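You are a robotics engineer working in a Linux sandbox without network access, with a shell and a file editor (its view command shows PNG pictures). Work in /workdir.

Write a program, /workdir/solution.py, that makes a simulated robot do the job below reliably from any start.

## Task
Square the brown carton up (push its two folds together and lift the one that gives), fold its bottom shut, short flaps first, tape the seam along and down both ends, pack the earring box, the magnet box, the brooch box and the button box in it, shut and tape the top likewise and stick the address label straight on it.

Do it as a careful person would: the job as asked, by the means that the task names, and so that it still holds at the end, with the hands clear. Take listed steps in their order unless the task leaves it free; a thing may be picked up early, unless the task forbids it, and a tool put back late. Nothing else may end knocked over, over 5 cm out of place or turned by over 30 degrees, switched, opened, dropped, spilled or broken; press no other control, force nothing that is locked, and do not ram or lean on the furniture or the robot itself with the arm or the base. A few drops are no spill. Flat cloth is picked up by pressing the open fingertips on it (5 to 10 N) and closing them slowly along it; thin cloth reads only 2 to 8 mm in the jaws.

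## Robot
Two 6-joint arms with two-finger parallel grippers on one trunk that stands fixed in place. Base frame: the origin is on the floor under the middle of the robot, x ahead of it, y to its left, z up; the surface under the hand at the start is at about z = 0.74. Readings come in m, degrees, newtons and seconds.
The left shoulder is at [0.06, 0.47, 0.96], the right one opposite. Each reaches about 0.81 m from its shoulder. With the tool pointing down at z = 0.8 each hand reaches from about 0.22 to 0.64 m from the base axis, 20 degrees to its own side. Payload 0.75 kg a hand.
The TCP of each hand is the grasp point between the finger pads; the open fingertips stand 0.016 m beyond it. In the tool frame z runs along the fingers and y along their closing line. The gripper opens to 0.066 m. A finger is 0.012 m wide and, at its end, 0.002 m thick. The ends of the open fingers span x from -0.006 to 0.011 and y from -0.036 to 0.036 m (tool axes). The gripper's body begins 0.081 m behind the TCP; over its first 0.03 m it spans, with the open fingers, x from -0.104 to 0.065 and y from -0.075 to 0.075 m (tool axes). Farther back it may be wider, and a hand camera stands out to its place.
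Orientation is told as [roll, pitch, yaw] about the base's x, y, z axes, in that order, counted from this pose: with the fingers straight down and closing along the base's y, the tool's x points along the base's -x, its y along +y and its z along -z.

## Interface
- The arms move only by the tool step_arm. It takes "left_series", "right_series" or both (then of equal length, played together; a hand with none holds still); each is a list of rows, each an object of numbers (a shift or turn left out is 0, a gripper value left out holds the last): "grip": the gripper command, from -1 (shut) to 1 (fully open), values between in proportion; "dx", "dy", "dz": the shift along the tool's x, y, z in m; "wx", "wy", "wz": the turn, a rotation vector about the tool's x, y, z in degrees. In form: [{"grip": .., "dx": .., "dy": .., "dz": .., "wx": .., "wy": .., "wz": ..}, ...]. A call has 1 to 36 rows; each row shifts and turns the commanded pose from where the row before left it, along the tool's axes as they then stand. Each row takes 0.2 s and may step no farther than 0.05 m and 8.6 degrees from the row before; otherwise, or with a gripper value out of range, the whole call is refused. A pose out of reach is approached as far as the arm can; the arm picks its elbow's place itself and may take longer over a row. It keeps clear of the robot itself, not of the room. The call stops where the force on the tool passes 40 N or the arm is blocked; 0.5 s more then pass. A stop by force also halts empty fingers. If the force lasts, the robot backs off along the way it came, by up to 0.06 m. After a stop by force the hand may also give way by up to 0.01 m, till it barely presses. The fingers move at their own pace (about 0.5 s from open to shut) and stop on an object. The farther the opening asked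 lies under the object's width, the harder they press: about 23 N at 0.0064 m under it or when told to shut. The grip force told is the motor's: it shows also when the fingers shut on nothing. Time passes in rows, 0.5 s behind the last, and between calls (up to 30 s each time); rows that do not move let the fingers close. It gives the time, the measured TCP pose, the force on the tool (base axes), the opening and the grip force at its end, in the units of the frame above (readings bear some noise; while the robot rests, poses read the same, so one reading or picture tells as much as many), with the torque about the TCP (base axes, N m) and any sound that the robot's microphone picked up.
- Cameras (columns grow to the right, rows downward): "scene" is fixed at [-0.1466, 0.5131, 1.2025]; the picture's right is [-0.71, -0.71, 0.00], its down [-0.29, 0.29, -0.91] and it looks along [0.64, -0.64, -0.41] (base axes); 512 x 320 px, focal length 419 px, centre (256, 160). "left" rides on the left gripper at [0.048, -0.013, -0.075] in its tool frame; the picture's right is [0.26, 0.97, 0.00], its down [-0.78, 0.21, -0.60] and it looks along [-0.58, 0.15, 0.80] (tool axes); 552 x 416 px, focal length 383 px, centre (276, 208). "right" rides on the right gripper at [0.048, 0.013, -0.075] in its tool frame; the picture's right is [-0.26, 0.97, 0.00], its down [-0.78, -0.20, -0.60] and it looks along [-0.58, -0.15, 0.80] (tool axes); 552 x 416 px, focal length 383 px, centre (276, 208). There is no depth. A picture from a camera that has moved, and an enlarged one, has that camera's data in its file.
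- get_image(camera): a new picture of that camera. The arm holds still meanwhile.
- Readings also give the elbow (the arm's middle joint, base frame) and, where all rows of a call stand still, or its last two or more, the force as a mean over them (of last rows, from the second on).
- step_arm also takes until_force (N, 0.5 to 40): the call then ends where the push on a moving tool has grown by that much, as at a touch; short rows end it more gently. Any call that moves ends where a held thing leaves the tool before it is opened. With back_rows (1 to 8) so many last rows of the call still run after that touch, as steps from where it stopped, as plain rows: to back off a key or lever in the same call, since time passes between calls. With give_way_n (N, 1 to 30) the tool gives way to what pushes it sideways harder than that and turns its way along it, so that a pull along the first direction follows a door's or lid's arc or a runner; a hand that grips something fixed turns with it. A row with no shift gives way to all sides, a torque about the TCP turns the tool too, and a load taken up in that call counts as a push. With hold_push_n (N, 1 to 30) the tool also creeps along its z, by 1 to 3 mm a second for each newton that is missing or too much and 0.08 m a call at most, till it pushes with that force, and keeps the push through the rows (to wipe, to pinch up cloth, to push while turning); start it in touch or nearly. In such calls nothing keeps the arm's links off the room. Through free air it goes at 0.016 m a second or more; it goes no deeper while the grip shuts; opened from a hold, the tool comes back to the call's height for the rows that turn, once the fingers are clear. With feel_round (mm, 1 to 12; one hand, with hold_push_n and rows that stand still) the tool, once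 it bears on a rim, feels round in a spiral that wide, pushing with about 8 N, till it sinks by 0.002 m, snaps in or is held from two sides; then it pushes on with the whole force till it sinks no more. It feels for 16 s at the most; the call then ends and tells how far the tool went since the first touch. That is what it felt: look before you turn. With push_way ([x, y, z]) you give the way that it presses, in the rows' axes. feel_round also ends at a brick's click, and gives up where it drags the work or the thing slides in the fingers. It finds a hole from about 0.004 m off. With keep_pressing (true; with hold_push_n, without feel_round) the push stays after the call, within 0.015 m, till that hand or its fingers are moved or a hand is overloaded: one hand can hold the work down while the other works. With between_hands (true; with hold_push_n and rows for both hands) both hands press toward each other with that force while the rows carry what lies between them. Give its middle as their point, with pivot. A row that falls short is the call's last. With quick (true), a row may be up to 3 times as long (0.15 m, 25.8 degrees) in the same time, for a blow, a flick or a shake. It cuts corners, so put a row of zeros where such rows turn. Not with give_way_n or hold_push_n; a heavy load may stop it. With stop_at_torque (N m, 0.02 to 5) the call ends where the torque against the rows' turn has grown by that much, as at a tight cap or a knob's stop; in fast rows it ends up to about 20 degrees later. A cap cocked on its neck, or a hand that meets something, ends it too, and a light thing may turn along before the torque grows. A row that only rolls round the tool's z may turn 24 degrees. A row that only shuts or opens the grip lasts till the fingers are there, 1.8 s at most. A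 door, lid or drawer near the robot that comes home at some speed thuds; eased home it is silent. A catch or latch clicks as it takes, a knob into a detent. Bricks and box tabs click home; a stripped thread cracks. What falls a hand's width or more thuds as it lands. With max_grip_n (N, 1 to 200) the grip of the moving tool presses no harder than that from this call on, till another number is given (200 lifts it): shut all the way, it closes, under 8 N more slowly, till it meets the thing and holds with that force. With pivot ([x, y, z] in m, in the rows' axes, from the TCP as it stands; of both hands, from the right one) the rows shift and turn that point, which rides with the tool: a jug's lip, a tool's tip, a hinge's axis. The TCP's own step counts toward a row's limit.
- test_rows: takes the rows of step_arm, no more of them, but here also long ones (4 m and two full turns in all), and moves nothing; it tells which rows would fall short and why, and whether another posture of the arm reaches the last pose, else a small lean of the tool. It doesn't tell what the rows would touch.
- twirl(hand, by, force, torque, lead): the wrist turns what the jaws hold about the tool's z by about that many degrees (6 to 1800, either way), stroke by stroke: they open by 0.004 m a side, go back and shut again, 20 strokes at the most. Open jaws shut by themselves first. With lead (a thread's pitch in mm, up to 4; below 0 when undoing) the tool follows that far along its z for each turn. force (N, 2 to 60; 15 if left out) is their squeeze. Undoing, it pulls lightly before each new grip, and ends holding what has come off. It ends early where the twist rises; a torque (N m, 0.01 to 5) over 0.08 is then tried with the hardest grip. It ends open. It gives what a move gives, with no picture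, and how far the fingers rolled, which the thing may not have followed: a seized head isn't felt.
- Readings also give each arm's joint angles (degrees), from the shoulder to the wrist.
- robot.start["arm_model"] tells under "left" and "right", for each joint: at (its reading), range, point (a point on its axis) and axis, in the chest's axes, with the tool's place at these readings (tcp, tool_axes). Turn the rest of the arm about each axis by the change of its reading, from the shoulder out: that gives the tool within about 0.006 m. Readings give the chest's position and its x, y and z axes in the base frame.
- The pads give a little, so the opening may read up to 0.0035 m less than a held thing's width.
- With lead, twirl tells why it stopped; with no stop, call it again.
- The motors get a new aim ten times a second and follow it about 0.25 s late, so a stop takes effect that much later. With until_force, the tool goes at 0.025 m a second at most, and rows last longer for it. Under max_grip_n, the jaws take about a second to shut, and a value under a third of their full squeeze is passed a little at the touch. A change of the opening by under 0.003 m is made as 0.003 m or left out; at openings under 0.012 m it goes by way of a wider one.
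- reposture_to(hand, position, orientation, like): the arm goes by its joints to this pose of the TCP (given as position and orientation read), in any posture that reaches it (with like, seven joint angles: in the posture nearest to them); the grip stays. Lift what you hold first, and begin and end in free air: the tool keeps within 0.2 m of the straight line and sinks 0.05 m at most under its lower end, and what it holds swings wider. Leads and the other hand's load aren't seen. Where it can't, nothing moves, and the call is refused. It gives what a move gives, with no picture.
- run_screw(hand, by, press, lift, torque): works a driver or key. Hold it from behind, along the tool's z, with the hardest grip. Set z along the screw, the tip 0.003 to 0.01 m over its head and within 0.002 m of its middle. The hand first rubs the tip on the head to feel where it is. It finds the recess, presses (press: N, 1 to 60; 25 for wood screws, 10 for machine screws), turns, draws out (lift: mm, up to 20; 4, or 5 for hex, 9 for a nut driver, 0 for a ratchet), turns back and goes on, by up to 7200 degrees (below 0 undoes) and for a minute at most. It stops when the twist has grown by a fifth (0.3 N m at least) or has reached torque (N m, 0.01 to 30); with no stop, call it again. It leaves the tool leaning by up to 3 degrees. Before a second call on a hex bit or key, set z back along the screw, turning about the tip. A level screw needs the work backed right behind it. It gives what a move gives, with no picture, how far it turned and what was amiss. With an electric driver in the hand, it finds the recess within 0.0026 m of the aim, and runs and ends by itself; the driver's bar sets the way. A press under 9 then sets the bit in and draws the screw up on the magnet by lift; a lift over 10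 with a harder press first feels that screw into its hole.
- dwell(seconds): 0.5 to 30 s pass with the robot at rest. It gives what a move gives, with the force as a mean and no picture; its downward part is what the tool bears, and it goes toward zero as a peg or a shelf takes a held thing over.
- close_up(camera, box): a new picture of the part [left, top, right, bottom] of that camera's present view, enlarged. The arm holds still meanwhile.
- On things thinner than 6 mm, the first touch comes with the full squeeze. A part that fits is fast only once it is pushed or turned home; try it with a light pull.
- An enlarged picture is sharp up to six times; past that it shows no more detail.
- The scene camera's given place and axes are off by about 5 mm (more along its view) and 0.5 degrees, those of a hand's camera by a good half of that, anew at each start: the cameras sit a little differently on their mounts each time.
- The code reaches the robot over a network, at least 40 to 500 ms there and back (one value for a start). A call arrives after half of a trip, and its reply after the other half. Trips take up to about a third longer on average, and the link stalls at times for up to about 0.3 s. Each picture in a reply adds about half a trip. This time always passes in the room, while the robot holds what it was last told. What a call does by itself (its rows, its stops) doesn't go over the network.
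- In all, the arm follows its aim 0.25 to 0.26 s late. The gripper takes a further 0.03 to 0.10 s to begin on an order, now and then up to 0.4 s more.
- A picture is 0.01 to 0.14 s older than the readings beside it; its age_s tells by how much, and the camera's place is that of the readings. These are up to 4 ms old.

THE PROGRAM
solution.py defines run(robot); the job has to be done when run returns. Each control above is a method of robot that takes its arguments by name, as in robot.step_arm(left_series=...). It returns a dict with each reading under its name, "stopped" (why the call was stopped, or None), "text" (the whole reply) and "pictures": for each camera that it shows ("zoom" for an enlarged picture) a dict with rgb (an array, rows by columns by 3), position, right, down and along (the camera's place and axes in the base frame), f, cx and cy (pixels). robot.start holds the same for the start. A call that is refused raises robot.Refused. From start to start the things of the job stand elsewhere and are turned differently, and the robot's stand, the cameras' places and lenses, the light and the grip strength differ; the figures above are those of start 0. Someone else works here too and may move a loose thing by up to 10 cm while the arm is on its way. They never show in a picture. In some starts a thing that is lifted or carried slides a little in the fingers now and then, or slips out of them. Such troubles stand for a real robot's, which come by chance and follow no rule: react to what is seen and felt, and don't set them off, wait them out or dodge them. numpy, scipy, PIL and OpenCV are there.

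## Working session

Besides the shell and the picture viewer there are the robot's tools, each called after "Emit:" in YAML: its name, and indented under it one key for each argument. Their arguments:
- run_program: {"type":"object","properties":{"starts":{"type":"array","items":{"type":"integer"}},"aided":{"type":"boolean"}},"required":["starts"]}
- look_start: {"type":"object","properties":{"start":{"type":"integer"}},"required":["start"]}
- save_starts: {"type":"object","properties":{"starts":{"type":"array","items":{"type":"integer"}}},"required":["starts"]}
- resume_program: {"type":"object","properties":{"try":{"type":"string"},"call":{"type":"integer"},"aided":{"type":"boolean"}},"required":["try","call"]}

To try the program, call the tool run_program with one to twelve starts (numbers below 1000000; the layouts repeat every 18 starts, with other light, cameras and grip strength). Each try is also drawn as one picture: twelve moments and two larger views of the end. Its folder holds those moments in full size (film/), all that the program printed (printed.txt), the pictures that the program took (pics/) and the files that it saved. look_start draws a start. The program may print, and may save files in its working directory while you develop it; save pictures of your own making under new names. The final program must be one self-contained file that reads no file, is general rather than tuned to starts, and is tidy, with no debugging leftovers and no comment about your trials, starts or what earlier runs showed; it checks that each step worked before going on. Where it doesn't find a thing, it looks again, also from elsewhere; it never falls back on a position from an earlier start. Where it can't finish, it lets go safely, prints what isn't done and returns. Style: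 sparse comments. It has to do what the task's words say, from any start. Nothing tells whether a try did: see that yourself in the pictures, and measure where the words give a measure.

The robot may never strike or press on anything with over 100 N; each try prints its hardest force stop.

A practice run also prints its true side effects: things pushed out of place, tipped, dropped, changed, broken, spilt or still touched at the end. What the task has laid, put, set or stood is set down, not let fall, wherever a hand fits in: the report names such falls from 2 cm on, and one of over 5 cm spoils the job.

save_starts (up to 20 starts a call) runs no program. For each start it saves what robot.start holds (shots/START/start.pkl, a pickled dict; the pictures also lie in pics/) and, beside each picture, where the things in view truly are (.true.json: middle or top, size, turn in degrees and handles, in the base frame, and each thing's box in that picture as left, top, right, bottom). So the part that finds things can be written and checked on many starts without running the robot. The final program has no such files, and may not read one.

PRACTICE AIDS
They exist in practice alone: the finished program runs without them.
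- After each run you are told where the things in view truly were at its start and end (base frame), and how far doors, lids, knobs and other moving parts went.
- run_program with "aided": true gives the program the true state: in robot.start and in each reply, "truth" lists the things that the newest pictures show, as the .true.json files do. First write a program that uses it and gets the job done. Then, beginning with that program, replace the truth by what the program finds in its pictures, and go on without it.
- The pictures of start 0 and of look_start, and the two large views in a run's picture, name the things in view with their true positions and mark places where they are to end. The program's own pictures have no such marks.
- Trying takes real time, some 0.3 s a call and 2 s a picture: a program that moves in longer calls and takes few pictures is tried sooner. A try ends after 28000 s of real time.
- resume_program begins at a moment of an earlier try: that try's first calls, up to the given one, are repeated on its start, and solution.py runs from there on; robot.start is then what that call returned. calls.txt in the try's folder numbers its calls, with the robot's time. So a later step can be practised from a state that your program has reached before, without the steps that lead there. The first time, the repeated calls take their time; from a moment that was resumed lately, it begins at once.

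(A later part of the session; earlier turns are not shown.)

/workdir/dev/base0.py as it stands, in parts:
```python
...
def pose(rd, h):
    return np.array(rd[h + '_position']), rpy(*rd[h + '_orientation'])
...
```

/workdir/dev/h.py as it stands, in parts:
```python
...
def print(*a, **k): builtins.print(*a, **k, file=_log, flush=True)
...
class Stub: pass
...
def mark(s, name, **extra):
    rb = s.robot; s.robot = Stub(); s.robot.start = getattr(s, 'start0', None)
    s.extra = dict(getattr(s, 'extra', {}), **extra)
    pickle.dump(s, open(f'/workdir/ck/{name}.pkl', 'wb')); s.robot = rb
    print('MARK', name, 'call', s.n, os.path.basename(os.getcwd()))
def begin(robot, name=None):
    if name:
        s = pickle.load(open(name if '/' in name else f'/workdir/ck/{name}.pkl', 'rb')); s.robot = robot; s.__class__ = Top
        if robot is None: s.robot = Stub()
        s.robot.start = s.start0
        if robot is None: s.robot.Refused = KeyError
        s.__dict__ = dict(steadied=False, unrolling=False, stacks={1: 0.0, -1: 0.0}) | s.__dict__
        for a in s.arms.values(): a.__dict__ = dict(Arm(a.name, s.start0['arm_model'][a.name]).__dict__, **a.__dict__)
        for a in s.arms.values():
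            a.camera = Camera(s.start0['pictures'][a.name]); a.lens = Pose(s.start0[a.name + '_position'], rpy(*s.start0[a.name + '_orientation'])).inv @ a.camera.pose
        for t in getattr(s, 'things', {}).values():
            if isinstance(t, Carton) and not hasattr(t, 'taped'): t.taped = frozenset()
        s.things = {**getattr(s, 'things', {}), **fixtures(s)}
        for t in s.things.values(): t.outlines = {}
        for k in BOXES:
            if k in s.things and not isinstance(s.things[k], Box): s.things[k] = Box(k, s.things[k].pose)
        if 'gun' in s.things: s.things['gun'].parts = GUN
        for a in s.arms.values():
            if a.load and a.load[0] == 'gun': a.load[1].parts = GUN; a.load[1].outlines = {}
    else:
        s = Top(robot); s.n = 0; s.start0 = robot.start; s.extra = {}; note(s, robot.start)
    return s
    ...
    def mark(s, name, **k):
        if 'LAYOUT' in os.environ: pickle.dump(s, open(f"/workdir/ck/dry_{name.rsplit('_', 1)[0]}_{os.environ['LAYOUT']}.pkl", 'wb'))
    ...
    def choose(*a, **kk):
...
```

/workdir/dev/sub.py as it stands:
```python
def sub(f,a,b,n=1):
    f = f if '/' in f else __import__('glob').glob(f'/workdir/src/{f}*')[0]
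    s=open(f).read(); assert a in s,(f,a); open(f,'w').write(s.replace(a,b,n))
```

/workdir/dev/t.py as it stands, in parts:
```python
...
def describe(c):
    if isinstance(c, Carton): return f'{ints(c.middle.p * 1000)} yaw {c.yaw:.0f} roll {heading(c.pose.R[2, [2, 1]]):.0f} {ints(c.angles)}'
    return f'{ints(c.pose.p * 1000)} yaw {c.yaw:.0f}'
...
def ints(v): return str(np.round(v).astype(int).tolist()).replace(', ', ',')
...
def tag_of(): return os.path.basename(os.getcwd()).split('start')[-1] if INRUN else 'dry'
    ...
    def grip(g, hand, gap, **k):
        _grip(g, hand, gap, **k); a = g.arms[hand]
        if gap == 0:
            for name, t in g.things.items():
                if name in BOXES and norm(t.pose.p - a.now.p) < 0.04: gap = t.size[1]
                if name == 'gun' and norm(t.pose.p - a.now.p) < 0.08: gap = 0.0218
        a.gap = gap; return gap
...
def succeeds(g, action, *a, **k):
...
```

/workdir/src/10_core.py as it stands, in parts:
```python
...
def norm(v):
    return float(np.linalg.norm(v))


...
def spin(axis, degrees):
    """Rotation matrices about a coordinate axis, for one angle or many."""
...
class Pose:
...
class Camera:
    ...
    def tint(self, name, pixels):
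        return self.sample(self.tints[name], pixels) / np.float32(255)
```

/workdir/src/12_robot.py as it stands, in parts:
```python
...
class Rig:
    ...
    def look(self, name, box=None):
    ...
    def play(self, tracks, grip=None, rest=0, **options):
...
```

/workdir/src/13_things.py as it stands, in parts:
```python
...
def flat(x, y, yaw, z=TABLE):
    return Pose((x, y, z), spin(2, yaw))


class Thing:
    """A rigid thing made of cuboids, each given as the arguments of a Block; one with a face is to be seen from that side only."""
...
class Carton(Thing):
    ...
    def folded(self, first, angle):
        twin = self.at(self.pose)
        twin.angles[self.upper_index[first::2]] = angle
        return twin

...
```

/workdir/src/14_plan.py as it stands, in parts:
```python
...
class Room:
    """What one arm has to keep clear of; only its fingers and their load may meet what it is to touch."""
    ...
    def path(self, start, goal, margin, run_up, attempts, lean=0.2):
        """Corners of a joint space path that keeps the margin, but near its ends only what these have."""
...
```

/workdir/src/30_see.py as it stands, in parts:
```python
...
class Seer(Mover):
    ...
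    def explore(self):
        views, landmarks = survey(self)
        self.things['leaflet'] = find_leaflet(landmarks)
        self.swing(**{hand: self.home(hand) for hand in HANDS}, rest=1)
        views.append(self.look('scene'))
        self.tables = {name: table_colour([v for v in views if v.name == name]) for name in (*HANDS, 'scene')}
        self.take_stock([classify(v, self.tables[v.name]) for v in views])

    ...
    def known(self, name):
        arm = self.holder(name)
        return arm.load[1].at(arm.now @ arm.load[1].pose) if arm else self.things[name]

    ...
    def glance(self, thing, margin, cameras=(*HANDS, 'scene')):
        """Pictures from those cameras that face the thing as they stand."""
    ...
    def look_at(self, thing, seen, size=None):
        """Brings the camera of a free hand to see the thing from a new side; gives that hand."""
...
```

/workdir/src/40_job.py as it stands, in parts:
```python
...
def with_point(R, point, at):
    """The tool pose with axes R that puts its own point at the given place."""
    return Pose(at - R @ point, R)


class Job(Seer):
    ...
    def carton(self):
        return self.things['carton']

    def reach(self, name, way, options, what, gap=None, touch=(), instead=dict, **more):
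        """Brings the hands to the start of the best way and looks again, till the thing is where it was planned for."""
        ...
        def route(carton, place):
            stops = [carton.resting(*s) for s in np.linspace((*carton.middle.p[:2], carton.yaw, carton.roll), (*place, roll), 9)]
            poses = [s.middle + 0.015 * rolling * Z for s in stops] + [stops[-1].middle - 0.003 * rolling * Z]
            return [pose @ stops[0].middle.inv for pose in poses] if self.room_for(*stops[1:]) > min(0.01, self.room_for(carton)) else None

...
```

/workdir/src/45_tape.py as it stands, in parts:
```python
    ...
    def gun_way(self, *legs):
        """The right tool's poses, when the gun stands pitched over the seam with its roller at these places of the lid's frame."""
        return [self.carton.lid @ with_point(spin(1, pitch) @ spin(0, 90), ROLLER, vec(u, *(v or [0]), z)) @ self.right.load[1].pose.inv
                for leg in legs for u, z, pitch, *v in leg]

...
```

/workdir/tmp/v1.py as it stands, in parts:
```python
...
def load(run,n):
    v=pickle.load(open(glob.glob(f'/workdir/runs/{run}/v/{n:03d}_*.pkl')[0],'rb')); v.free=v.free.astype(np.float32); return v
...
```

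```bash
cd /workdir && PYTHONPATH=dev python3 - <<'E'
from sub import sub
sub('45', '''(sum(view.tint(colour, pixels) for colour in ('brown', 'orange', 'red')) > 0.3)''', '''(view.tint('orange', pixels) > 0.2)''')
E
(dev/all > tmp/all.txt 2>&1 &) ; cat dev/tq; dev/tq 086 | cut -c1-230; awk '/== seal2/{c++} c==1' runs/086_start20/log.txt | cut -c1-150 | sed -n 1,75p
```

```text
#!/usr/bin/env python3
# tq RUN : near-end detail of all tapings
import sys, glob, re, numpy as np
for f in sorted(glob.glob(f'/workdir/runs/{sys.argv[1]}_start*/log.txt')):
    s=open(f).read()
    for part in re.split(r'(?=#\d+ tape the seam)', s)[1:]:
        part=re.split(r'\n== ',part)[0]; L=part.split('\n'); out=''; k=0
        for l in L:
            m=re.search(r'\[ *(-?\d+)\. +-?\d+\. +(-?\d+)\.\] \[ *(-?\d+)\. +(-?\d+)\. +(-?\d+)\.\] (-?\d+) ([\d.]+)',l)
            if m:
                k+=1
                out+= f' {m[3]}/{m[5]} ' if k>=12 and k<=16 else '.'
            elif 'heard' in l: out+=''.join({'rip':'r','snap':'S'}.get(w.strip(" ']"),'?') for w in l.split('heard:')[1].split(','))
            elif 'hold the carton' in l: out+='H'
        g=re.findall(r'obs .* gun \[\d+,-?\d+,1?\d\d\d\] yaw (\S+) d(\d+)',part)
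        print(f.split('start')[1][:-8],part.split()[0],re.search(r'seam: \[(\d*)',part)[1],out,'gun d',g and g[0][1],'BAD' if 'not cover' in part else 'ok')
19 #281 28 Hr.r.r.r..r.r..r.r.r.r -87/10 H -90/10 r -102/9 r -115/-10 r -114/-31 ...S gun d 15 ok
19 #660 31 Hr.r.r.r..r.r..r.rr.r.r -86/7 H -87/6 r -99/5 r -111/-15 r -109/-33 Sr..r.S gun d 11 ok
20 #296 28 Hr.r.r.r..r.r..r.rr.r.r -88/8 H -91/8 r -102/7 r -108/-9 r -107/-27 ...S gun d 15 ok
20 #698 34 Hr.r..r..r.r..r.r.r.r -92/10 H -95/11  -112/7  -108/-6  -107/-23 ...S gun d 28 BAD
20 #835 34 Hr.r..rr.r.r.r..r.r.r.r -89/8 H -89/7 r -104/7  -106/-8  -105/-25 .Sr.r.S gun d 14 BAD
20 #963 34 Hr.r.r.r.r.r.r..r.r.r.r -92/10 H -95/10  -114/3 r -108/-7  -108/-25 ...S gun d 10 BAD
20 #1088 34 Hr.r.r.r.r.r.r..r.r.r.r -92/9 H -95/9  -114/3  -106/-6  -106/-24 ...S gun d 21 BAD
30 #329 28 Hr.r.r.r..r.r..r.r.rr.r -88/8 H -93/8 r -102/7 r -113/-10 r -112/-29 r...S gun d 6 ok
30 #704 34 Hr..r.r.r.r.r..r.r.r.r -90/10 Hr -93/10  -106/9  -113/-7  -112/-28 Sr...rS gun d 6 BAD
30 #826 34 Hrr..r.r.r.r.r..r.rr.r.r -88/10 Hr -91/9  -104/9  -111/-9  -110/-29 r.Sr.r.rS gun d 3 ok
32 #360 28 Hr.r..r..r.r..r.r.r.r -90/2 H -89/5 r -102/2 r -109/-13 r -108/-33 ...S gun d 6 ok
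32 #748 34 Hr...rr..r.r..r.r.r.r -87/3 H -86/3  -99/2 r -108/-13 r -108/-32 Sr..r.S gun d 9 ok
33 #212 28 Hr.r..r.r.r.r.r.r.r.r.r -88/9 H -92/8 r -102/8 r -110/-9 r -110/-28 ...S gun d 16 ok
33 #594 31 Hr.r..rr..r.r..r.r.r.r -88/4 H -87/4 r -102/3 r -108/-12 r -108/-31 Sr..r.S gun d 17 BAD
33 #717 34 Hr.r.r.r..r.r..r.r.. -89/2 H -89/1  -102/-0 Sr -106/-14 rSr -105/-35 .r.r.S gun d 10 BAD
34 #291 28 Hr.r.r.rr..r.r..r.r.r.r -85/8 H -90/9 r -102/8 r -114/-13 r -112/-31 ...S gun d 5 ok
34 #660 31 Hr.r.r.r.r.r.r..r.rr.r.r -89/9 H -91/9 r -103/9 r -113/-10 r -111/-29 Sr..r.S gun d 5 ok
36 #353 28 Hr..r.r..r.r..r.r.r.r -87/4 H -88/6 r -99/4 r -106/-12 r -106/-31 ...S gun d 17 ok
36 #765 34 Hr.r.r.r..r.r..r.r.r.r -86/5 H -88/4 r -101/3 r -107/-12 rSr -107/-32 r.r..S gun d 9 ok
40 #329 28 Hr.r.r.r..r.r..r.r.r.r -83/4 Hr -85/4  -97/2 rr -108/-18 r -108/-36 ...S gun d 6 ok
40 #736 34 Hr...rr..r.r..r.r.rr.r -82/4 H -81/2 r -97/2 r -103/-16 rSr -103/-34 .r..S gun d 14 ok
45 #351 28 Hr.r.r.r..r.r..r.r.rr.r -87/6 H -94/9 r -103/8 r -114/-12 r -113/-33 ...S gun d 5 ok
45 #735 34 Hr.r.r.r..r.r..... -86/6 HS -90/5  -101/4  -114/-15  -112/-35 ... gun d 14 BAD
45 #868 34 Hr..r.rr.r.r.r..r.r.r.r -85/9 H -87/8 r -100/7 rr -108/-8 r -107/-29 Sr..r.S gun d 6 ok
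== seal2 661 1343.5 08:56
#662 move the carton: [(0.412, -0.135, -42), (1, 20, 30, 180)] {l: (24, 19), r: (36, 37)} 0s
   unm #667-669 carton [387,41,792] yaw -85 roll -179 [90,90,90,90,90,51,90,50,83] d1 a0.82/100 s1.0 err [0,1,0] 0.2  0s
   obs #676-678 carton [414,-134,792] yaw -43 roll 180 [89,90,90,90,90,53,90,53,81] d6 a0.81/90 s1.4 err [1,-1,0] 0.2 [0,0,0,0,0,2,2,3,-7] 0s
#679 pick the tape gun up: [0, 42] {r: (37, 23)} 0s
   unm #683-685 gun [449,-595,771] yaw 12 d1 a0.84/45 s1.3 err [1,-2,0] 0.5 0s
#690 hold the gun up: [0.13, 0.09, 80] {r: (53, 41)} 0s
   obs #693-697 gun [527,-238,1076] yaw -53 d4 a0.78/117 s1.7 err [0,-3,-2] 1s
#698 tape the seam: [34] {r: (22, 20)} 0s
   unm #700-701 carton [414,-133,792] yaw -43 roll 180 [89,90,90,90,90,52,90,50,81] d3 a0.88/188 s1.2 err [1,0,0] 0.1 [0,0,0,0,0,1,2,0,-7] 0s
#705 hold the carton: [-0.07, 42] {l: (27, 24)} 0s
   TEXT 711 ['heard: rip']
      [121.  -0. -42.] [113.   0. -41.] 7 0.0223 [15.   2.1 -4.4]
   TEXT 713 ['heard: rip']
      [121.  -0. -22.] [111.  -2. -23.] 7 0.0225 [  4.   -1.8 -12.6]
      [121.  -0.  -3.] [110.  -2.  -3.] 7 0.0225 [  4.2  -2.7 -12.4]
   TEXT 716 ['heard: rip']
      [86. -0. 12.] [89.  1. 12.] 0 0.0219 [ 8.3  3.8 15.8]
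      [70.  0. 12.] [75. -1. 13.] 0 0.0219 [11.7  7.6  4.1]
   TEXT 719 ['heard: rip']
      [50.  0. 12.] [54. -3. 13.] 0 0.0219 [11.6  6.3  6.1]
   TEXT 720 ['heard: rip']
      [30. -0. 12.] [34. -3. 13.] 0 0.0219 [11.4  7.7  4.8]
      [30. -0. 12.] [31. -5. 13.] 0 0.0219 [-0.4 -0.8 -5.3]
   TEXT 726 ['heard: rip']
      [ 0.  0. 12.] [ 4. -1. 13.] 0 0.0219 [ -4.1 -11.3   0.3]
   TEXT 727 ['heard: rip']
      [-30.   0.  12.] [-27.  -0.  13.] 0 0.0219 [ -3.  -11.3  -0.3]
   TEXT 728 ['heard: rip']
      [-60.  -0.  12.] [-60.   0.  11.] 0 0.0219 [ -1.9 -13.4   0.7]
   TEXT 729 ['heard: rip']
      [-90.   0.  12.] [-92.   2.  10.] 0 0.0221 [ -0.2 -15.5  -0.6]
#729 hold the carton: [-0.02, -55, 72, 1] {l: (7, 13)} 0s
      [-90.   0.  12.] [-95.   3.  11.] 2 0.0219 [ 1.2 14.4 -2.2]
      [-104.    0.   12.] [-112.    1.    7.] 2 0.0221 [ -0.5 -15.2  -3.7]
      [-121.    0.  -12.] [-108.    2.   -6.] 11 0.0225 [-3.  20.7 -7.2]
      [-121.    0.  -30.] [-107.    5.  -23.] 11 0.0228 [-2.7  5.3  0.3]
      [-121.    0.  -45.] [-107.    4.  -39.] 11 0.0228 [-1.9  5.7  1.5]
      [-121.    0.  -60.] [-107.    4.  -53.] 11 0.0228 [-1.8  4.6  0.1]
      [-121.    0.  -76.] [-107.    3.  -70.] 11 0.0228 [-2.4  2.9  1. ]
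   TEXT 753 ['heard: snap']
   obs #758-763 carton [414,-133,792] yaw -43 roll 180 [89,90,90,90,90,90,90,90,90] d3 a0.85/213 s1.1 err [1,0,0] 0.1  1s
#763 hold the gun up: [0.13, 0.09, 80] {r: (54, 64)} 0s
   obs #765-770 gun [532,-231,1075] yaw 8 d28 a0.62/244 s1.5 err [4,1,-3] 3s
#770 put the tape gun back: [0, 0, 0] {r: (36, 13)} 0s
   obs #779-781 gun [443,-599,771] yaw 14 d18 a0.71/76 s1.3 err [1,-2,-1] 0.7 0s
      tape left [ 9.    9.    9.    9.    9.    9.    9.    9.   10.01  9.99  0.61  0.61  0.63] [0 0 0 0 0 0 0 0 2 2 3 3 3]
      tape scene [9.95 9.92 9.92 9.91 0.55 0.52 0.54 0.53 0.52 0.52 0.51 0.51 9.86] [0 0 0 0 4 4 4 4 3 3 1 1 0]
      tape right [ 0.55  0.57  0.6   0.57  0.51  0.45  0.38  0.29  0.16  0.01 -0.11 -0.19 -0.23] [4 4 4 4 4 4 4 4 4 4 4 3 1]
      tape left [-0.03  0.   -0.  ] [4 4 4]
      tape left [-0.02 -0.04  0.  ] [4 4 4]
      tape left [-0.06 -0.02 -0.01] [4 4 4]
TROUBLE 792 seal2 Trouble('the tape does not cover the seam')
      at seal
MARK trouble2_20 call 792 086_start20
   obs #795-806 carton [413,-134,792] yaw -43 roll 180 [89,90,90,90,90,87,85,85,90] d7 a0.86/459 s0.7 err [1,-1,1] 0.2 [0,0,0,0,0,-4,-5,-6,0] 14s
```

```bash
cd /workdir && grep -B2 -A3 "left the tool" runs/0[6-8]*/log.txt | grep -v "^--" | grep -v "TROUBLE\|MARK" | cut -c6-150 | sed 's/log.txt//' | head -60; cat tmp/all.txt
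```

```text
063_start0/-   #348 carton [0.282 0.067 0.863] yaw -71.0 roll 3 ang [87 39 98 48 88  0  0  0  0] moved 237
063_start0/-#348 put the tape gun back: [0, 0, 0] {'r': (37, 15)} 0.0s
063_start0/:   STOP 349 stopped in row 34 (right hand): the held thing left the tool; the commanded pose is now the measured one
063_start0/-   TEXT 349 ['heard: thud, thud']
081_start21/-#55 pick the magnet box up: [0, 0, 22, 0, 0] {l: (29, 26)} 0s
081_start21/-   unm #57-58 magnet box [357,193,741] yaw -161 d2 a0.94/68 s1.0 err [0,-1,0] -0.1 0s
081_start21/:   STOP 63 stopped in row 4 (left hand): the held thing left the tool; the commanded pose is now the measured one
081_start21/-      at clear_boxes > park > take_box > move > play
081_start21/-   obs #64-65 carton [462,-224,750] yaw -105 roll 91 [3,0,0,0,0,0,0,0,0] d1 a0.92/71 s1.7 err [-1,0,0] 0.1  0s
081_start21/-   obs #505-508 gun [539,-243,1144] yaw -36 d8 a0.55/79 s1.6 err [1,-2,-4] 1s
081_start21/-#508 put the tape gun back: [0, 0, 0] {r: (38, 25)} 0s
081_start21/:   STOP 509 stopped in row 21 (right hand): the held thing left the tool; the commanded pose is now the measured one
081_start21/-   TEXT 509 ['heard: thud']
081_start21/-      at seal > stow_gun > return_gun > enter > travel > play
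081_start21/-   obs #512-537 gun [550,-332,773] yaw 85 d0 a0.20/92 s12.0 err [-128,26,-27] 8.5 15s
081_start35/-   unm #1190-1192 gun [493,-521,768] yaw 12 d0 a0.89/58 s1.1 err [-3,-1,1] -0.2 0s
081_start35/-#1199 hold the gun up: [0.13, 0.09, 80] {r: (57, 40)} 0s
081_start35/:   STOP 1200 stopped in row 7 (right hand): the held thing left the tool; the commanded pose is now the measured one
081_start35/-   TEXT 1200 ['heard: thud']
081_start35/-      at seal > tape > sight_gun > enter > travel > play
081_start35/-   obs #1204-1205 gun [465,-551,769] yaw 39 d98 a0.90/73 s1.4 err [-2,-1,1] 0.4 0s
086_start20/-#496 pick the magnet box up: [180, 0, 22, 0, 0] {l: (29, 14)} 0s
086_start20/-   unm #499-500 magnet box [344,240,742] yaw 27 d1 a0.82/46 s1.1 err [0,0,0] -0.5 0s
086_start20/:   STOP 505 stopped in row 4 (left hand): the held thing left the tool; the commanded pose is now the measured one
086_start20/-      at fill > pack > take_box > move > play
086_start20/-   obs #506-511 carton [383,36,794] yaw -87 roll -180 [89,90,90,90,90,-40,0,-40,2] d1 a0.72/299 s1.1 err [0,0,2] 0.6  4s
086_start40/-#285 pick the tape gun up: [9, 42] {r: (37, 20)} 0s
086_start40/-   unm #289-291 gun [522,-558,767] yaw -2 d1 a0.85/73 s1.2 err [0,-1,0] 0.1 0s
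086_start40/:   STOP 297 stopped in row 8 (right hand): the held thing left the tool; the commanded pose is now the measured one
086_start40/-      at seal > take_gun > move > play
086_start40/-   obs #300-301 gun [511,-558,768] yaw 7 d16 a0.78/61 s1.3 err [0,-1,0] 0.3 0s
086_start40/-#590 pick the button box up: [0, 0, 22, 0, 0] {l: (18, 24)} 0s
086_start40/-   unm #594-596 button box [393,249,740] yaw -177 d1 a0.88/28 s1.4 err [0,1,0] -0.4 0s
086_start40/:   STOP 601 stopped in row 4 (left hand): the held thing left the tool; the commanded pose is now the measured one
086_start40/-      at fill > pack > take_box > move > play
086_start40/-   obs #603-604 carton [384,36,790] yaw -86 roll -179 [91,90,90,90,90,-40,-2,-41,5] d4 a0.85/190 s2.3 err [0,-1,-1] -0.1  2s
0: == label 372 ok (54s)
1: == label 375 ok (55s)
2: == label 378 ok (56s)
3: == label 383 ok (73s)
```

```bash
cd /workdir && cat > tmp/e3.py <<'E'
from sub import sub
sub('45', '''        last = [(-0.09, top, 45), (-0.104, top, 39)]

        def near_end(pitch):
            return ([(0.005 - end, top + 0.003, 35), (-end - 0.009, 0.01, 32), (-end - 0.006, -0.01, pitch)],
                    [(-end, z, pitch) for z in (-0.012, -0.03, -0.045, -0.06, -0.076)],
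''', '''        last = [(-0.09, top, 45), (-0.102, top, 39)]

        def near_end(low, pitch):
            """A steep gun bears on the wall with its sole, so it gets steeper only where the hand runs out of room."""
            return ([(0.005 - end, top + 0.003, 35), (-end - 0.009, 0.01, 32), (-end - 0.006, -0.01, low)],
                    [(-end, z, max(low, pitch - 300 * (z + 0.076))) for z in (-0.012, -0.03, -0.045, -0.06, -0.076)],
''')
sub('45', '''        around, down, away = near_end(*self.reach(
            'carton', lambda pitch: {'right': self.gun_way(start, up, over, first, second, *near_end(pitch))},
            [((pitch - 28) / 12, pitch) for pitch in (28, 31, 34, 37)], 'tape the seam', None, ['table'], lambda: {'carton': self.carton.folded(0, 90)}))
''', '''        options = [((pitch - 28) / 15 + abs(low - 28 + 4 * min(self.failures, 1)) / 20, low, pitch) for low, pitch in product((28, 24), (28, 31, 34, 37))]
        around, down, away = near_end(*self.reach(
            'carton', lambda *pitches: {'right': self.gun_way(start, up, over, first, second, *near_end(*pitches))},
            options, 'tape the seam', None, ['table'], lambda: {'carton': self.carton.folded(0, 90)}))
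''')
sub('40', '''        self.stacks = {1: 0.0, -1: 0.0}
''', '''        self.stacks, self.failures = {1: 0.0, -1: 0.0}, 0
''')
sub('49', '''        steps, failures = self.steps(), 0
        while steps and failures < 4:
            if self.succeeds(steps[0][1]):
                steps, failures = steps[1:], 0
            else:
                failures += 1
''', '''        steps = self.steps()
        while steps and self.failures < 5:
            if self.succeeds(steps[0][1]):
                steps, self.failures = steps[1:], 0
            else:
                self.failures += 1
''')
E
PYTHONPATH=dev python3 tmp/e3.py; sed -i 's/dict(steadied=False, unrolling=False, stacks/dict(steadied=False, unrolling=False, failures=0, stacks/' dev/h.py; sed -n 1,140p dev/t.py | cut -c1-200; sed -n 80,172p src/25_fit.py
```

```text
"""truth helpers"""
from h import *
WALLS = ['brown carton', 'right wall', 'back wall', 'left wall']; SIDES = ['front', 'right', 'back', 'left']
def true_carton(T, guess, n=None):
    T = {k: t for k, t in T.items() if n is None or t['n'] >= n}
    c = guess.at(guess.pose); pts = []
    for k in range(4):
        if WALLS[k] in T:
            pts.append((3 * k, T[WALLS[k]]['centre']))
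            if k: c.angles[0] = 180 - T[WALLS[k]]['now'] if k == 2 else T[WALLS[k]]['now']
        for e, end in enumerate(('bottom', 'top')):
            t = T.get(f'{SIDES[k]} {end} flap')
            if t: pts.append((3 * k + 1 + e, t['centre'])); c.angles[1 + k + 4 * e] = t['now']
    if len(pts) < 3: return None
    L = c.at(Pose(0 * Z)).blocks(); A = np.array([L[i].pose.p for i, _ in pts]); B = np.array([p for _, p in pts])
    def res(x): return np.r_[((Pose(x[:3], turn(x[3:]) @ guess.pose.R) @ A) - B).ravel(), x[3:] * 1e-6]
    r = least_squares(res, np.r_[guess.pose.p, 0, 0, 0], x_scale=[0.01] * 3 + [3] * 3); x = r.x
    c.pose = Pose(x[:3], turn(x[3:]) @ guess.pose.R); c.miss = np.abs(r.fun).max()
    return c
def true_thing(g, name, n=None):
    T = g.truth
    if name == 'carton': return true_carton(T, g.things.get('carton') or Carton(Pose((0.4, -0.1, 0.8), spin(2, -90) @ spin(0, 90))), n)
    t = T.get({'gun': 'red tape gun', 'feeder': 'address label', 'leaflet': 'carton leaflet'}.get(name, name))
    if not t or (n is not None and t['n'] < n): return None
    P = tpose(t)
    if name in BOXES: return Box(name, P @ Pose(-Z * BOXES[name][2] / 2, spin(2, 90 * (name[:2] == 'br'))))
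    if name == 'gun': return Thing(P, GUN)
    if name == 'feeder': return Thing(flat(*(P @ vec(0, 0.026, 0))[:2], t['yaw']), FEEDER)
    if name == 'leaflet': return leaflet(flat(*(P @ vec(0, -0.099, 0))[:2], t['yaw'] + 90))
def world(g, flat_carton=True):
    g.things = fixtures(g)
    for name in [*BOXES, 'gun', 'feeder', 'leaflet'] + ['carton'] * flat_carton:
        t = true_thing(g, name)
        if t: g.things[name] = t
        elif name == 'leaflet': g.things[name] = leaflet(flat(0.618 + 0.05 * (g.truth['address label']['centre'][0] > 0.61), -0.2, 0))
        else: print('no truth for', name)
    foot = g.things['leaflet'].pose
    if not hasattr(g, 'gun_home'): g.gun_home = g.things['gun'].pose
    g.edge = 0.255 + 0.05 * (g.truth['address label']['centre'][0] > 0.61)
    g.depth = float(np.clip((foot @ vec(0, -0.13 - foot.p[1], 0))[0] - 0.19, 0.385, 0.44))
def describe(c):
    if isinstance(c, Carton): return f'{ints(c.middle.p * 1000)} yaw {c.yaw:.0f} roll {heading(c.pose.R[2, [2, 1]]):.0f} {ints(c.angles)}'
    return f'{ints(c.pose.p * 1000)} yaw {c.yaw:.0f}'
def find_gauge(g):
    A = []
    for name in ['carton', *BOXES]:
        T = true_thing(g, name)
        if T is None or name not in g.things: continue
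        for loc in ([(0, 0, 0.013)] if name in BOXES else [(-0.1, -0.075, 0.1), (0.25, -0.075, 0.1), (-0.1, -0.075, -0.1), (0.25, -0.075, -0.1)]):
            A.append((T.pose @ vec(*loc), g.things[name].pose @ vec(*loc)))
    if len(A) < 5: return
    A = np.array(A); R = Rotation.align_vectors(A[:, 1] - A[:, 1].mean(0), A[:, 0] - A[:, 0].mean(0))[0].as_matrix()
    g.gauge = Pose(A[:, 1].mean(0) - R @ A[:, 0].mean(0), R)
def ints(v): return str(np.round(v).astype(int).tolist()).replace(', ', ',')
def versus(g, name, n):
    if not hasattr(g, 'gauge') or not g.truth: return ''
    try: T = true_thing(g, name, n)
    except Exception as e: return repr(e)
    if T is None: return 'no truth'
    mine = g.known(name); T = T.at(g.gauge @ T.pose)
    if g.holder(name):
        t = g.truth['red tape gun' if name == 'gun' else name]
        return 'err ' + ints((mine.pose @ (Z * (BOXES[name][2] / 2 if name in BOXES else 0)) - g.gauge @ vec(*t['centre'])) * 1000)
    s = 'err ' + ints((mine.middle.p - T.middle.p) * 1000) + f' {wrap(mine.yaw - T.yaw, 90):.1f}'
    if name == 'carton': s += ' ' + ints(mine.angles - T.angles) * bool(np.abs(mine.angles - T.angles).max() > 5)
    elif name in BOXES and g.truth[name]['tilt'] > 2: s += f" TILT {g.truth[name]['tilt']}"
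    return s
_fit = Fit.__init__; _best = Seer.best_fit; LAST = {}
def fit_(f, *a, **k): _fit(f, *a, **k); LAST['fit'] = f
Fit.__init__ = fit_
def best_(g, *a, **k): LAST['fit'] = f = _best(g, *a, **k); return f
Seer.best_fit = best_
def logged(f):
    def w(g, name, *a, **k):
        if DRY: return True
        n = g.n + 1; old = g.known(name); t0 = time.process_time()
        try: r = f(g, name, *a, **k)
        finally:
            F = LAST['fit']; new = g.known(name); d = np.abs(new.corner_points() - old.corner_points()).max() * 1000
            print(f"   {f.__name__[:3]} #{n}-{g.n} {name} {describe(new)} d{d:.0f} a{F.agreement:.2f}/{len(F.hits)} s{F.doubt[:3].max() * 1000:.1f}", versus(g, name, n), f'{time.process_time() - t0:.0
        if r is False: print('   MOVED?')
        return r
    return w
Seer.observe = logged(Seer.observe); Seer.unmoved = logged(Seer.unmoved)
def tag_of(): return os.path.basename(os.getcwd()).split('start')[-1] if INRUN else 'dry'
if DRY:
    _grip = Rig.grip
    def grip(g, hand, gap, **k):
        _grip(g, hand, gap, **k); a = g.arms[hand]
        if gap == 0:
            for name, t in g.things.items():
                if name in BOXES and norm(t.pose.p - a.now.p) < 0.04: gap = t.size[1]
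                if name == 'gun' and norm(t.pose.p - a.now.p) < 0.08: gap = 0.0218
        a.gap = gap; return gap
    Rig.grip = grip
    def press(g, hand, pose, force, at, most=0): g.move(**{hand: pose}); return 0.0
    Job.press = press
    Seer.glance = lambda *a, **k: []
    Job.is_taped = lambda g: g.carton.roll in g.carton.taped

NAMES = 'see clear stand shut seal turn fill shut2 seal2 label'.split()
_stock = Seer.take_stock
def stock(g, v): _stock(g, v); find_gauge(g)
Seer.take_stock = stock
_steps = Job.steps
def marked(g):
    def wrap_(name, f):
        def step(): print('==', name, g.n, g.reading['clock'], time.strftime('%H:%M')); f(); mark(g, f'{name}_{tag_of()}')
        step.__name__ = name
        return step
    return [(n, wrap_(k, f)) for k, (n, f) in zip(NAMES, _steps(g))][NAMES.index(getattr(g, 'first', 'see')):]
class Late(BaseException): pass
def whole(g, first='see', hours=3.0):
    g.first = first; Job.steps = marked; t0 = time.time(); call = Rig.call
    def timed(s, *a, **k):
        if time.time() - t0 > hours * 3600: raise Late
        return call(s, *a, **k)
    Rig.call = timed
    try: print('UNDONE', g.work(), g.n, g.reading['clock'], time.strftime('%H:%M'), 'cpu', round(time.process_time()))
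    except Late: print('LATE', g.n, g.reading['clock'], 'cpu', round(time.process_time()))
    finally: Rig.call = call
def succeeds(g, action, *a, **k):
    try: action(*a, **k); return True
    except Exception as e:
        print('TROUBLE', g.n, action.__name__, repr(e)); import traceback
        print('      at', ' > '.join(f.name for f in traceback.extract_tb(e.__traceback__) if f.filename == 'm.py'))
        if not isinstance(e, Trouble): print(traceback.format_exc()[-900:])
        g.troubles = getattr(g, 'troubles', 0) + 1
        if g.troubles < 4 and not DRY: mark(g, f'trouble{g.troubles}_{tag_of()}')
        return False
Job.succeeds = succeeds
def told(f):
    def w(g, *a, **k): r = f(g, *a, **k); print(f'   {f.__name__}{short(a)} -> {r} #{g.n}'); return r
    return w
if DRY: Seer.review = lambda g: None; Seer.contains = lambda g, n: g.carton.lid.apart(g.things[n].pose)[0] < 0.12; Seer.check_grip = lambda g, n: None
else:
    Seer.contains = told(Seer.contains); Seer.follow = told(Seer.follow); Seer.check_grip = logged(Seer.check_grip)
def steps(g, first, last=None):
    S = list(zip(NAMES, [f for _, f in g.steps()])); names = NAMES
    for name, f in S[names.index(first):names.index(last or names[-1]) + 1]:
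            along, u, v = np.roll(np.eye(3), -a, 0) * [[1], [s], [t]]
            n = round(2 * block.half[a] / spacing) * bool(block.tint)
            rim += [(k, (along * ((2 * i + 1) / n - 1) + u + v) * block.half, along, u, v) for i in range(n)]
        self.part, self.rim = np.array([r[0] for r in rim]), np.array([r[1:] for r in rim])
        self.tints = np.array([b.tint or '' for b in blocks])
        self.doubt, self.hits, self.seen_part = self.spread, np.zeros(0), np.zeros(0)
        for share in (1, 0.65, 0.4, 0.25, 0, 0) if views else ():
            self.improve(max(share * reach, 0.004))
        self.agreement, self.score = self.hits.sum() / (len(self.hits) + 4), (self.hits - 0.4).sum()
        size = np.ptp(thing.corner_points(), axis=0).max()
        self.blur = max(*self.doubt[:3], *np.radians(self.doubt[3:6]) * size / 2) if self.agreement > 0.55 else np.inf
        self.sure = self.blur < 0.0026

    def missed(self, angle):
        """Whether the parts of a carton that this angle bends are in view but not where they should be."""
        hits = self.hits[np.isin(self.seen_part, Carton.bent_by(angle))]
        return len(hits) > 3 and hits.mean() < 0.55

    def evidence(self, angle):
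        """Counts for these parts their edges, and their colour where they stand out from the rest."""
        own, blocks = Carton.bent_by(angle), self.thing.blocks()
        points = np.vstack([blocks[k].pose.p + 0.85 * (blocks[k].points(0.02) - blocks[k].pose.p) for k in own])
        rest, total = Solid([b for k, b in enumerate(blocks) if k not in own]), (self.hits[np.isin(self.seen_part, own)] - 0.4).sum()
        for view in self.views:
            eye = view.pose.p
            alone = points[view.shows(points) & np.isinf(rest.depth(eye, points - eye)) & (self.others.depth(eye, points - eye) > 1)]
            total += 20 * (view.tint('brown', view.project(alone)) - 0.7).sum() / len(points)
        return total

    def placed(self, thing):
        solid = Solid(thing.blocks())
        rim = self.rim @ np.swapaxes(solid.R[self.part], 1, 2)
        rim[:, 0] += solid.p[self.part]
        return np.moveaxis(rim, 1, 0)

    def edges(self, view, reach, points, along, u, v):
        """For the outline's points in view: index, outward way, offset of the picture's edge, its strength and the pixel size."""
        rays, blocks, eye = points - view.pose.p, self.thing.blocks(), view.pose.p
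        index = np.flatnonzero(((u * rays).sum(1) * (v * rays).sum(1) < 0) & view.shows(points))
        out = np.cross(rays[index], along[index])
        out *= np.sign((out * (u + v)[index]).sum(1, keepdims=True)) / np.linalg.norm(out, axis=1, keepdims=True)
        far, tints = np.linalg.norm(rays[index], axis=1), self.tints[self.part[index]]
        front = np.minimum(Solid(blocks).depth(eye, rays[index] + 0.0003 * out), self.others.depth(eye, rays[index] - 0.002 * out))
        behind = np.full(len(index), np.inf)
        for tint in set(tints):
            alike = Solid([b for b in blocks if b.tint == tint])
            behind[tints == tint] = np.minimum(*(alike.depth(eye, (rays[index] + past * out)[tints == tint]) for past in (0.0006, 0.0045)))
        keep = ((front - 1) * far > -0.004) & ((behind - 1) * far > 0.02)
        index, out, tints, outer = index[keep], out[keep], tints[keep], np.isinf(behind[keep])
        pixel = view.depth(points[index]) / view.f
        step = np.maximum(reach / 14, 0.6 * pixel)
        line = points[index, None] + (step[:, None] * self.LINE)[..., None] * out[:, None]
        pixels = view.project(line)
        own = np.zeros(pixels.shape[:2])
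        for tint in set(tints):
            own[tints == tint] = view.tint(tint, pixels[tints == tint])
        inside, outside = (sum(own[:, 4 + k:own.shape[1] - 4 + k] for k in ks) / 3 for ks in ((-4, -3, -2), (2, 3, 4)))
        colour = view.sample(view.rgb, pixels).astype(float)
        slope = np.linalg.norm(colour[:, 5:-3] - colour[:, 3:-5], axis=2)
        contrast = slope / (slope + 0.3 * colour[:, 4:-4].mean(2) + 8)
        seen = ndimage.minimum_filter1d(view.shows(line), 9, axis=1)[:, 4:-4]
        strength = seen * np.where(outer[:, None], np.maximum(inside - outside, 0) * (0.5 + contrast), inside * contrast)
        best = (strength * (1 - (self.LINE[4:-4] / 20) ** 2)).argmax(1)
        near = (np.abs(np.arange(slope.shape[1]) - best[:, None]) <= 2) * slope ** 4 + 1e-9
        offset = near @ self.LINE[4:-4] / near.sum(1) * step
        keep = seen[:, 14]
        return index[keep], out[keep], offset[keep], np.clip(strength.max(1) * 2.5 - 0.5, 0, 1)[keep], pixel[keep]

    def improve(self, reach):
        thing, free, frame = self.thing, len(self.spread), self.frame or Pose(self.thing.middle.p)
        rim = self.placed(thing)
        bends = [self.placed(thing.changed(row))[0] - rim[0] if spread > 0.5 else 0 * rim[0]
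                 for row, spread in zip(np.eye(free)[6:], self.spread[6:])]
        rows, offsets, strengths, noises, parts = [], [], [], [], []
        for k, view in enumerate(self.views):
            index, out, offset, strength, pixel = self.edges(view, reach, *rim)
            shifts = np.zeros((len(index), len(self.views), 3))
            shifts[:, k] = out
            rows.append(np.column_stack([out @ frame.R, np.radians(np.cross(rim[0][index] - frame.p, out)) @ frame.R,
                                         *[(bend[index] * out).sum(1) for bend in bends], shifts.reshape(len(index), 3 * len(self.views))]))
            offsets.append(offset), strengths.append(strength), noises.append(np.hypot(0.0008, 0.7 * pixel)), parts.append(self.part[index])
        J, offset, strength, noise, self.seen_part = map(np.concatenate, (rows, offsets, strengths, noises, parts))
        # Each view may be off as a whole, the more the farther away it is.
        spread = np.r_[self.spread, np.repeat([0.0006 + 0.002 * min(norm(v.pose.p - thing.middle.p), 0.5) for v in self.views], 3)]
        step, miss = 0, offset
        for scale in (0.6, 0.4, 0.25, 0.15, 0.15):
            weight = strength / (1 + (miss / np.maximum(scale * reach, noise)) ** 2) ** 2 / (2 * noise) ** 2
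            covariance = np.linalg.inv(J.T * weight @ J + np.diag(spread ** -2))
            step = covariance @ (J.T @ (weight * offset) - np.pad(self.moved, (0, len(spread) - free)) / spread ** 2)
            miss = offset - J @ step
        self.thing, self.moved = thing.changed(step[:free], frame), self.moved + step[:free]
        self.doubt = np.sqrt(np.diag(covariance))[:free]
        self.hits = (np.abs(miss) < 2 * noise) * np.minimum(2 * strength, 1)
```

```bash
cd /workdir && cat tmp/all.txt; cat dev/go; sed -n 140,175p dev/t.py | cut -c1-200; python3 - <<'E'
import pickle,glob
import sys; sys.path.insert(0,'dev')
from h import *
for f in sorted(glob.glob('runs/081_start21/v/5[12]*.pkl'))[:14]:
    v=pickle.load(open(f,'rb'))
    if 'red tape gun' in v.truth: print(f, v.truth['red tape gun']); break
E
```

```text
0: == label 372 ok (54s)
1: == label 375 ok (55s)
2: == label 378 ok (56s)
3: == label 383 ok (73s)
4: == label 393 ok (46s)
5: == label 381 ok (56s)
6: == label 374 ok (33s)
7: == label 400 ok (102s)
8: == label 377 ok (54s)
#!/bin/bash
# go CK 'python statements'  -> writes solution.py
cat > /workdir/solution.py <<EOF
import sys; sys.path.insert(0, '/workdir/dev')
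from t import *
def run(robot):
    g = begin(robot, '$1'.replace('@', tag_of()))
    try:
$(echo "$2" | sed 's/^/        /')
    except Trouble as e:
        print('TROUBLE', e); mark(g, 'trouble_' + tag_of())
EOF
    for name, f in S[names.index(first):names.index(last or names[-1]) + 1]:
        print('==', name, g.n); f(); mark(g, f'{name}_{tag_of()}')
def spy(g, *names):
    for name in names:
        def wrap_(f, name=name):
            def w(s, *a, **k):
                r = f(s, *a, **k)
                if not DRY:
                    n = s.n + 1; zoom_at(s, s.carton.lid.p, 0.15); c = true_thing(s, 'carton', n); t = s.truth.get('red tape gun'); e = ''
                    if s.holder('gun') and t['n'] >= n: e = 'gun true-model ' + ints(s.carton.lid.R.T @ (s.gauge @ vec(*t['centre']) - s.known('gun').pose.p) * 1000) + ' roller ' + ints(s.carton.lid.i
                    print(f'   {name} -> {r} #{s.n}', c and describe(c.at(s.gauge @ c.pose)), 'F', ints(s.left.force), ints(s.right.force), 'gap', s.right.gap, e)
                return r
            return w
        setattr(Job, name, wrap_(getattr(Job, name)))
def gun_state(g, tag=''):
    if DRY: return
    n = g.n + 1; g.look('right'); t = g.truth['red tape gun']; T = g.right.now; M = T @ GUN_GRIP.inv
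    c, h = M.inv @ vec(*t['centre']), M.inv @ vec(*t['handles'][0]); d = c - h
    print(f"   gun {tag} #{g.n} {'OLD' if t['n'] < n else ''} centre in model {np.round(c * 1000)} droop {np.degrees(np.arctan2(-d[2], d[0])):.1f} inplane {np.degrees(np.arctan2(d[1], d[0])) - 10.2:.1
def landmarks(g, run):
    V = list(views(run).values())[:23]
    for v in V: v.pose = g.scene.pose if v.name == 'scene' else g.arms[v.name].true_camera(v.told, v.read_q)
    F = [features(v) for v in V]; P, S = link_features(V, F, 0.005); D = []; W = []
    for i, p, u, w in S:
        f = F[int(i)]; k = np.abs(f[0] - (u, w)).sum(1).argmin()
        if norm(V[int(i)].project(P[int(p)]) - (u, w)) < 1.5: D.append(f[1][k]); W.append(P[int(p)])
    return np.array(W), np.array(D)
def locate(v, L):
    px, d = features(v); W, D = L
    cost = 2 - 2 * d @ D.T; cost[np.linalg.norm(px[:, None] - v.project(W)[None], axis=2) > 60] = 9
    k = cost.argmin(1); ok = cost.min(1) < 0.25; A, B = W[k[ok]], px[ok]; p0 = v.pose
    K = np.array([[v.f, 0, v.centre[0]], [0, v.f, v.centre[1]], [0, 0, 1]])
    if ok.sum() < 8: return None
    good, r, t, inl = cv2.solvePnPRansac(A, B, K, None, reprojectionError=1.5, iterationsCount=3000)
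    if not good: return None
    inl = inl[:, 0]; r, t = cv2.solvePnPRefineLM(A[inl], B[inl], K, None, r, t)
runs/081_start21/v/512_right.pkl {'name': 'red tape gun', 'centre': [0.672, -0.357, 0.794], 'size': [0.307, 0.125, 0.058], 'yaw': 77.0, 'tilt': 61, 'foot_top_z': [0.679, 0.909], 'handles': [[0.659, -0.45, 0.777]], 'n': 512}
```

```bash
cd /workdir && cat >> dev/t.py <<'E'
def let_fall(g, rng):
    lid = flat(0.412, -0.135, -42, rng.choice([0.843, 0.915]))
    way = lambda: {'right': [lid @ with_point(spin(1, 80) @ spin(0, 90), ROLLER, vec(0.13, 0, 0.09)) @ g.right.load[1].pose.inv]}
    track = g.route(Room(g, 'right'), g.choose(way, [(0,)])[1]['right'][0], 0.024); cut = int(rng.integers(6, len(track)))
    g.play({'right': track[:cut]}, rest=1); print('DROP', cut, len(track), describe(g.known('gun')))
    g.grip('right', 0.04, rest=4); g.grip('right', 0.0, rest=2)
def gun_truth(g, tag):
    g.look('scene'); t = g.truth['red tape gun']; c, h = (g.gauge @ vec(*p) for p in (t['centre'], t['handles'][0]))
    print('   TRUE', tag, 'OLD' * (t['n'] < g.n), ints(c * 1000), 'yaw', t['yaw'], 'tilt', t['tilt'], 'handle', ints((h - c) * 1000), 'mine', describe(g.known('gun')), ints(g.known('gun').pose.R[:, 2] * 100), 'home', ints(g.gun_home.p * 1000))
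    return c, t
E
cat > solution.py <<'E'
import sys; sys.path.insert(0, '/workdir/dev')
from t import *
def run(robot):
    g = begin(robot); g.explore(); rng = np.random.default_rng(int(tag_of()))
    for k in range(3):
        if not g.succeeds(g.take_gun): break
        let_fall(g, rng); mark(g, f'fell{k}_{tag_of()}')
        g.succeeds(g.find_load, 'right'); c, t = gun_truth(g, 'fell')
        if t['tilt'] > 5 or norm(c - g.known('gun').pose.p) > 0.02:
            aim, seen = Thing(Pose(c), [((-0.12, -0.12, -0.03), (0.12, 0.12, 0.03))]), []
            for j in range(3): seen += g.glance(aim, 0.05, g.look_at(aim, seen) + ['scene'] * (j == 0))
            mark(g, f'lying_{tag_of()}'); break
        if not g.choose(lambda a: {'right': [g.things['gun'].pose @ Pose((-0.05, -0.017, -0.005), spin(2, a) @ spin(1, -45) @ spin(2, 180) @ DOWN)]}, [(0, 0), (0, 12), (0, -12)], 0.055, ['gun', 'table']):
            print('NO GRIP'); mark(g, f'lying_{tag_of()}'); break
E
sleep 200; cat tmp/all.txt | tail -9
```

```text
9: == label 398 ok (89s)
10: == label 387 ok (66s)
11: == label 379 ok (49s)
12: == label 387 ok (78s)
13: == label 360 ok (42s)
14: == label 385 ok (57s)
15: == label 358 ok (40s)
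16: == label 367 ok (30s)
17: == label 390 ok (53s)
```

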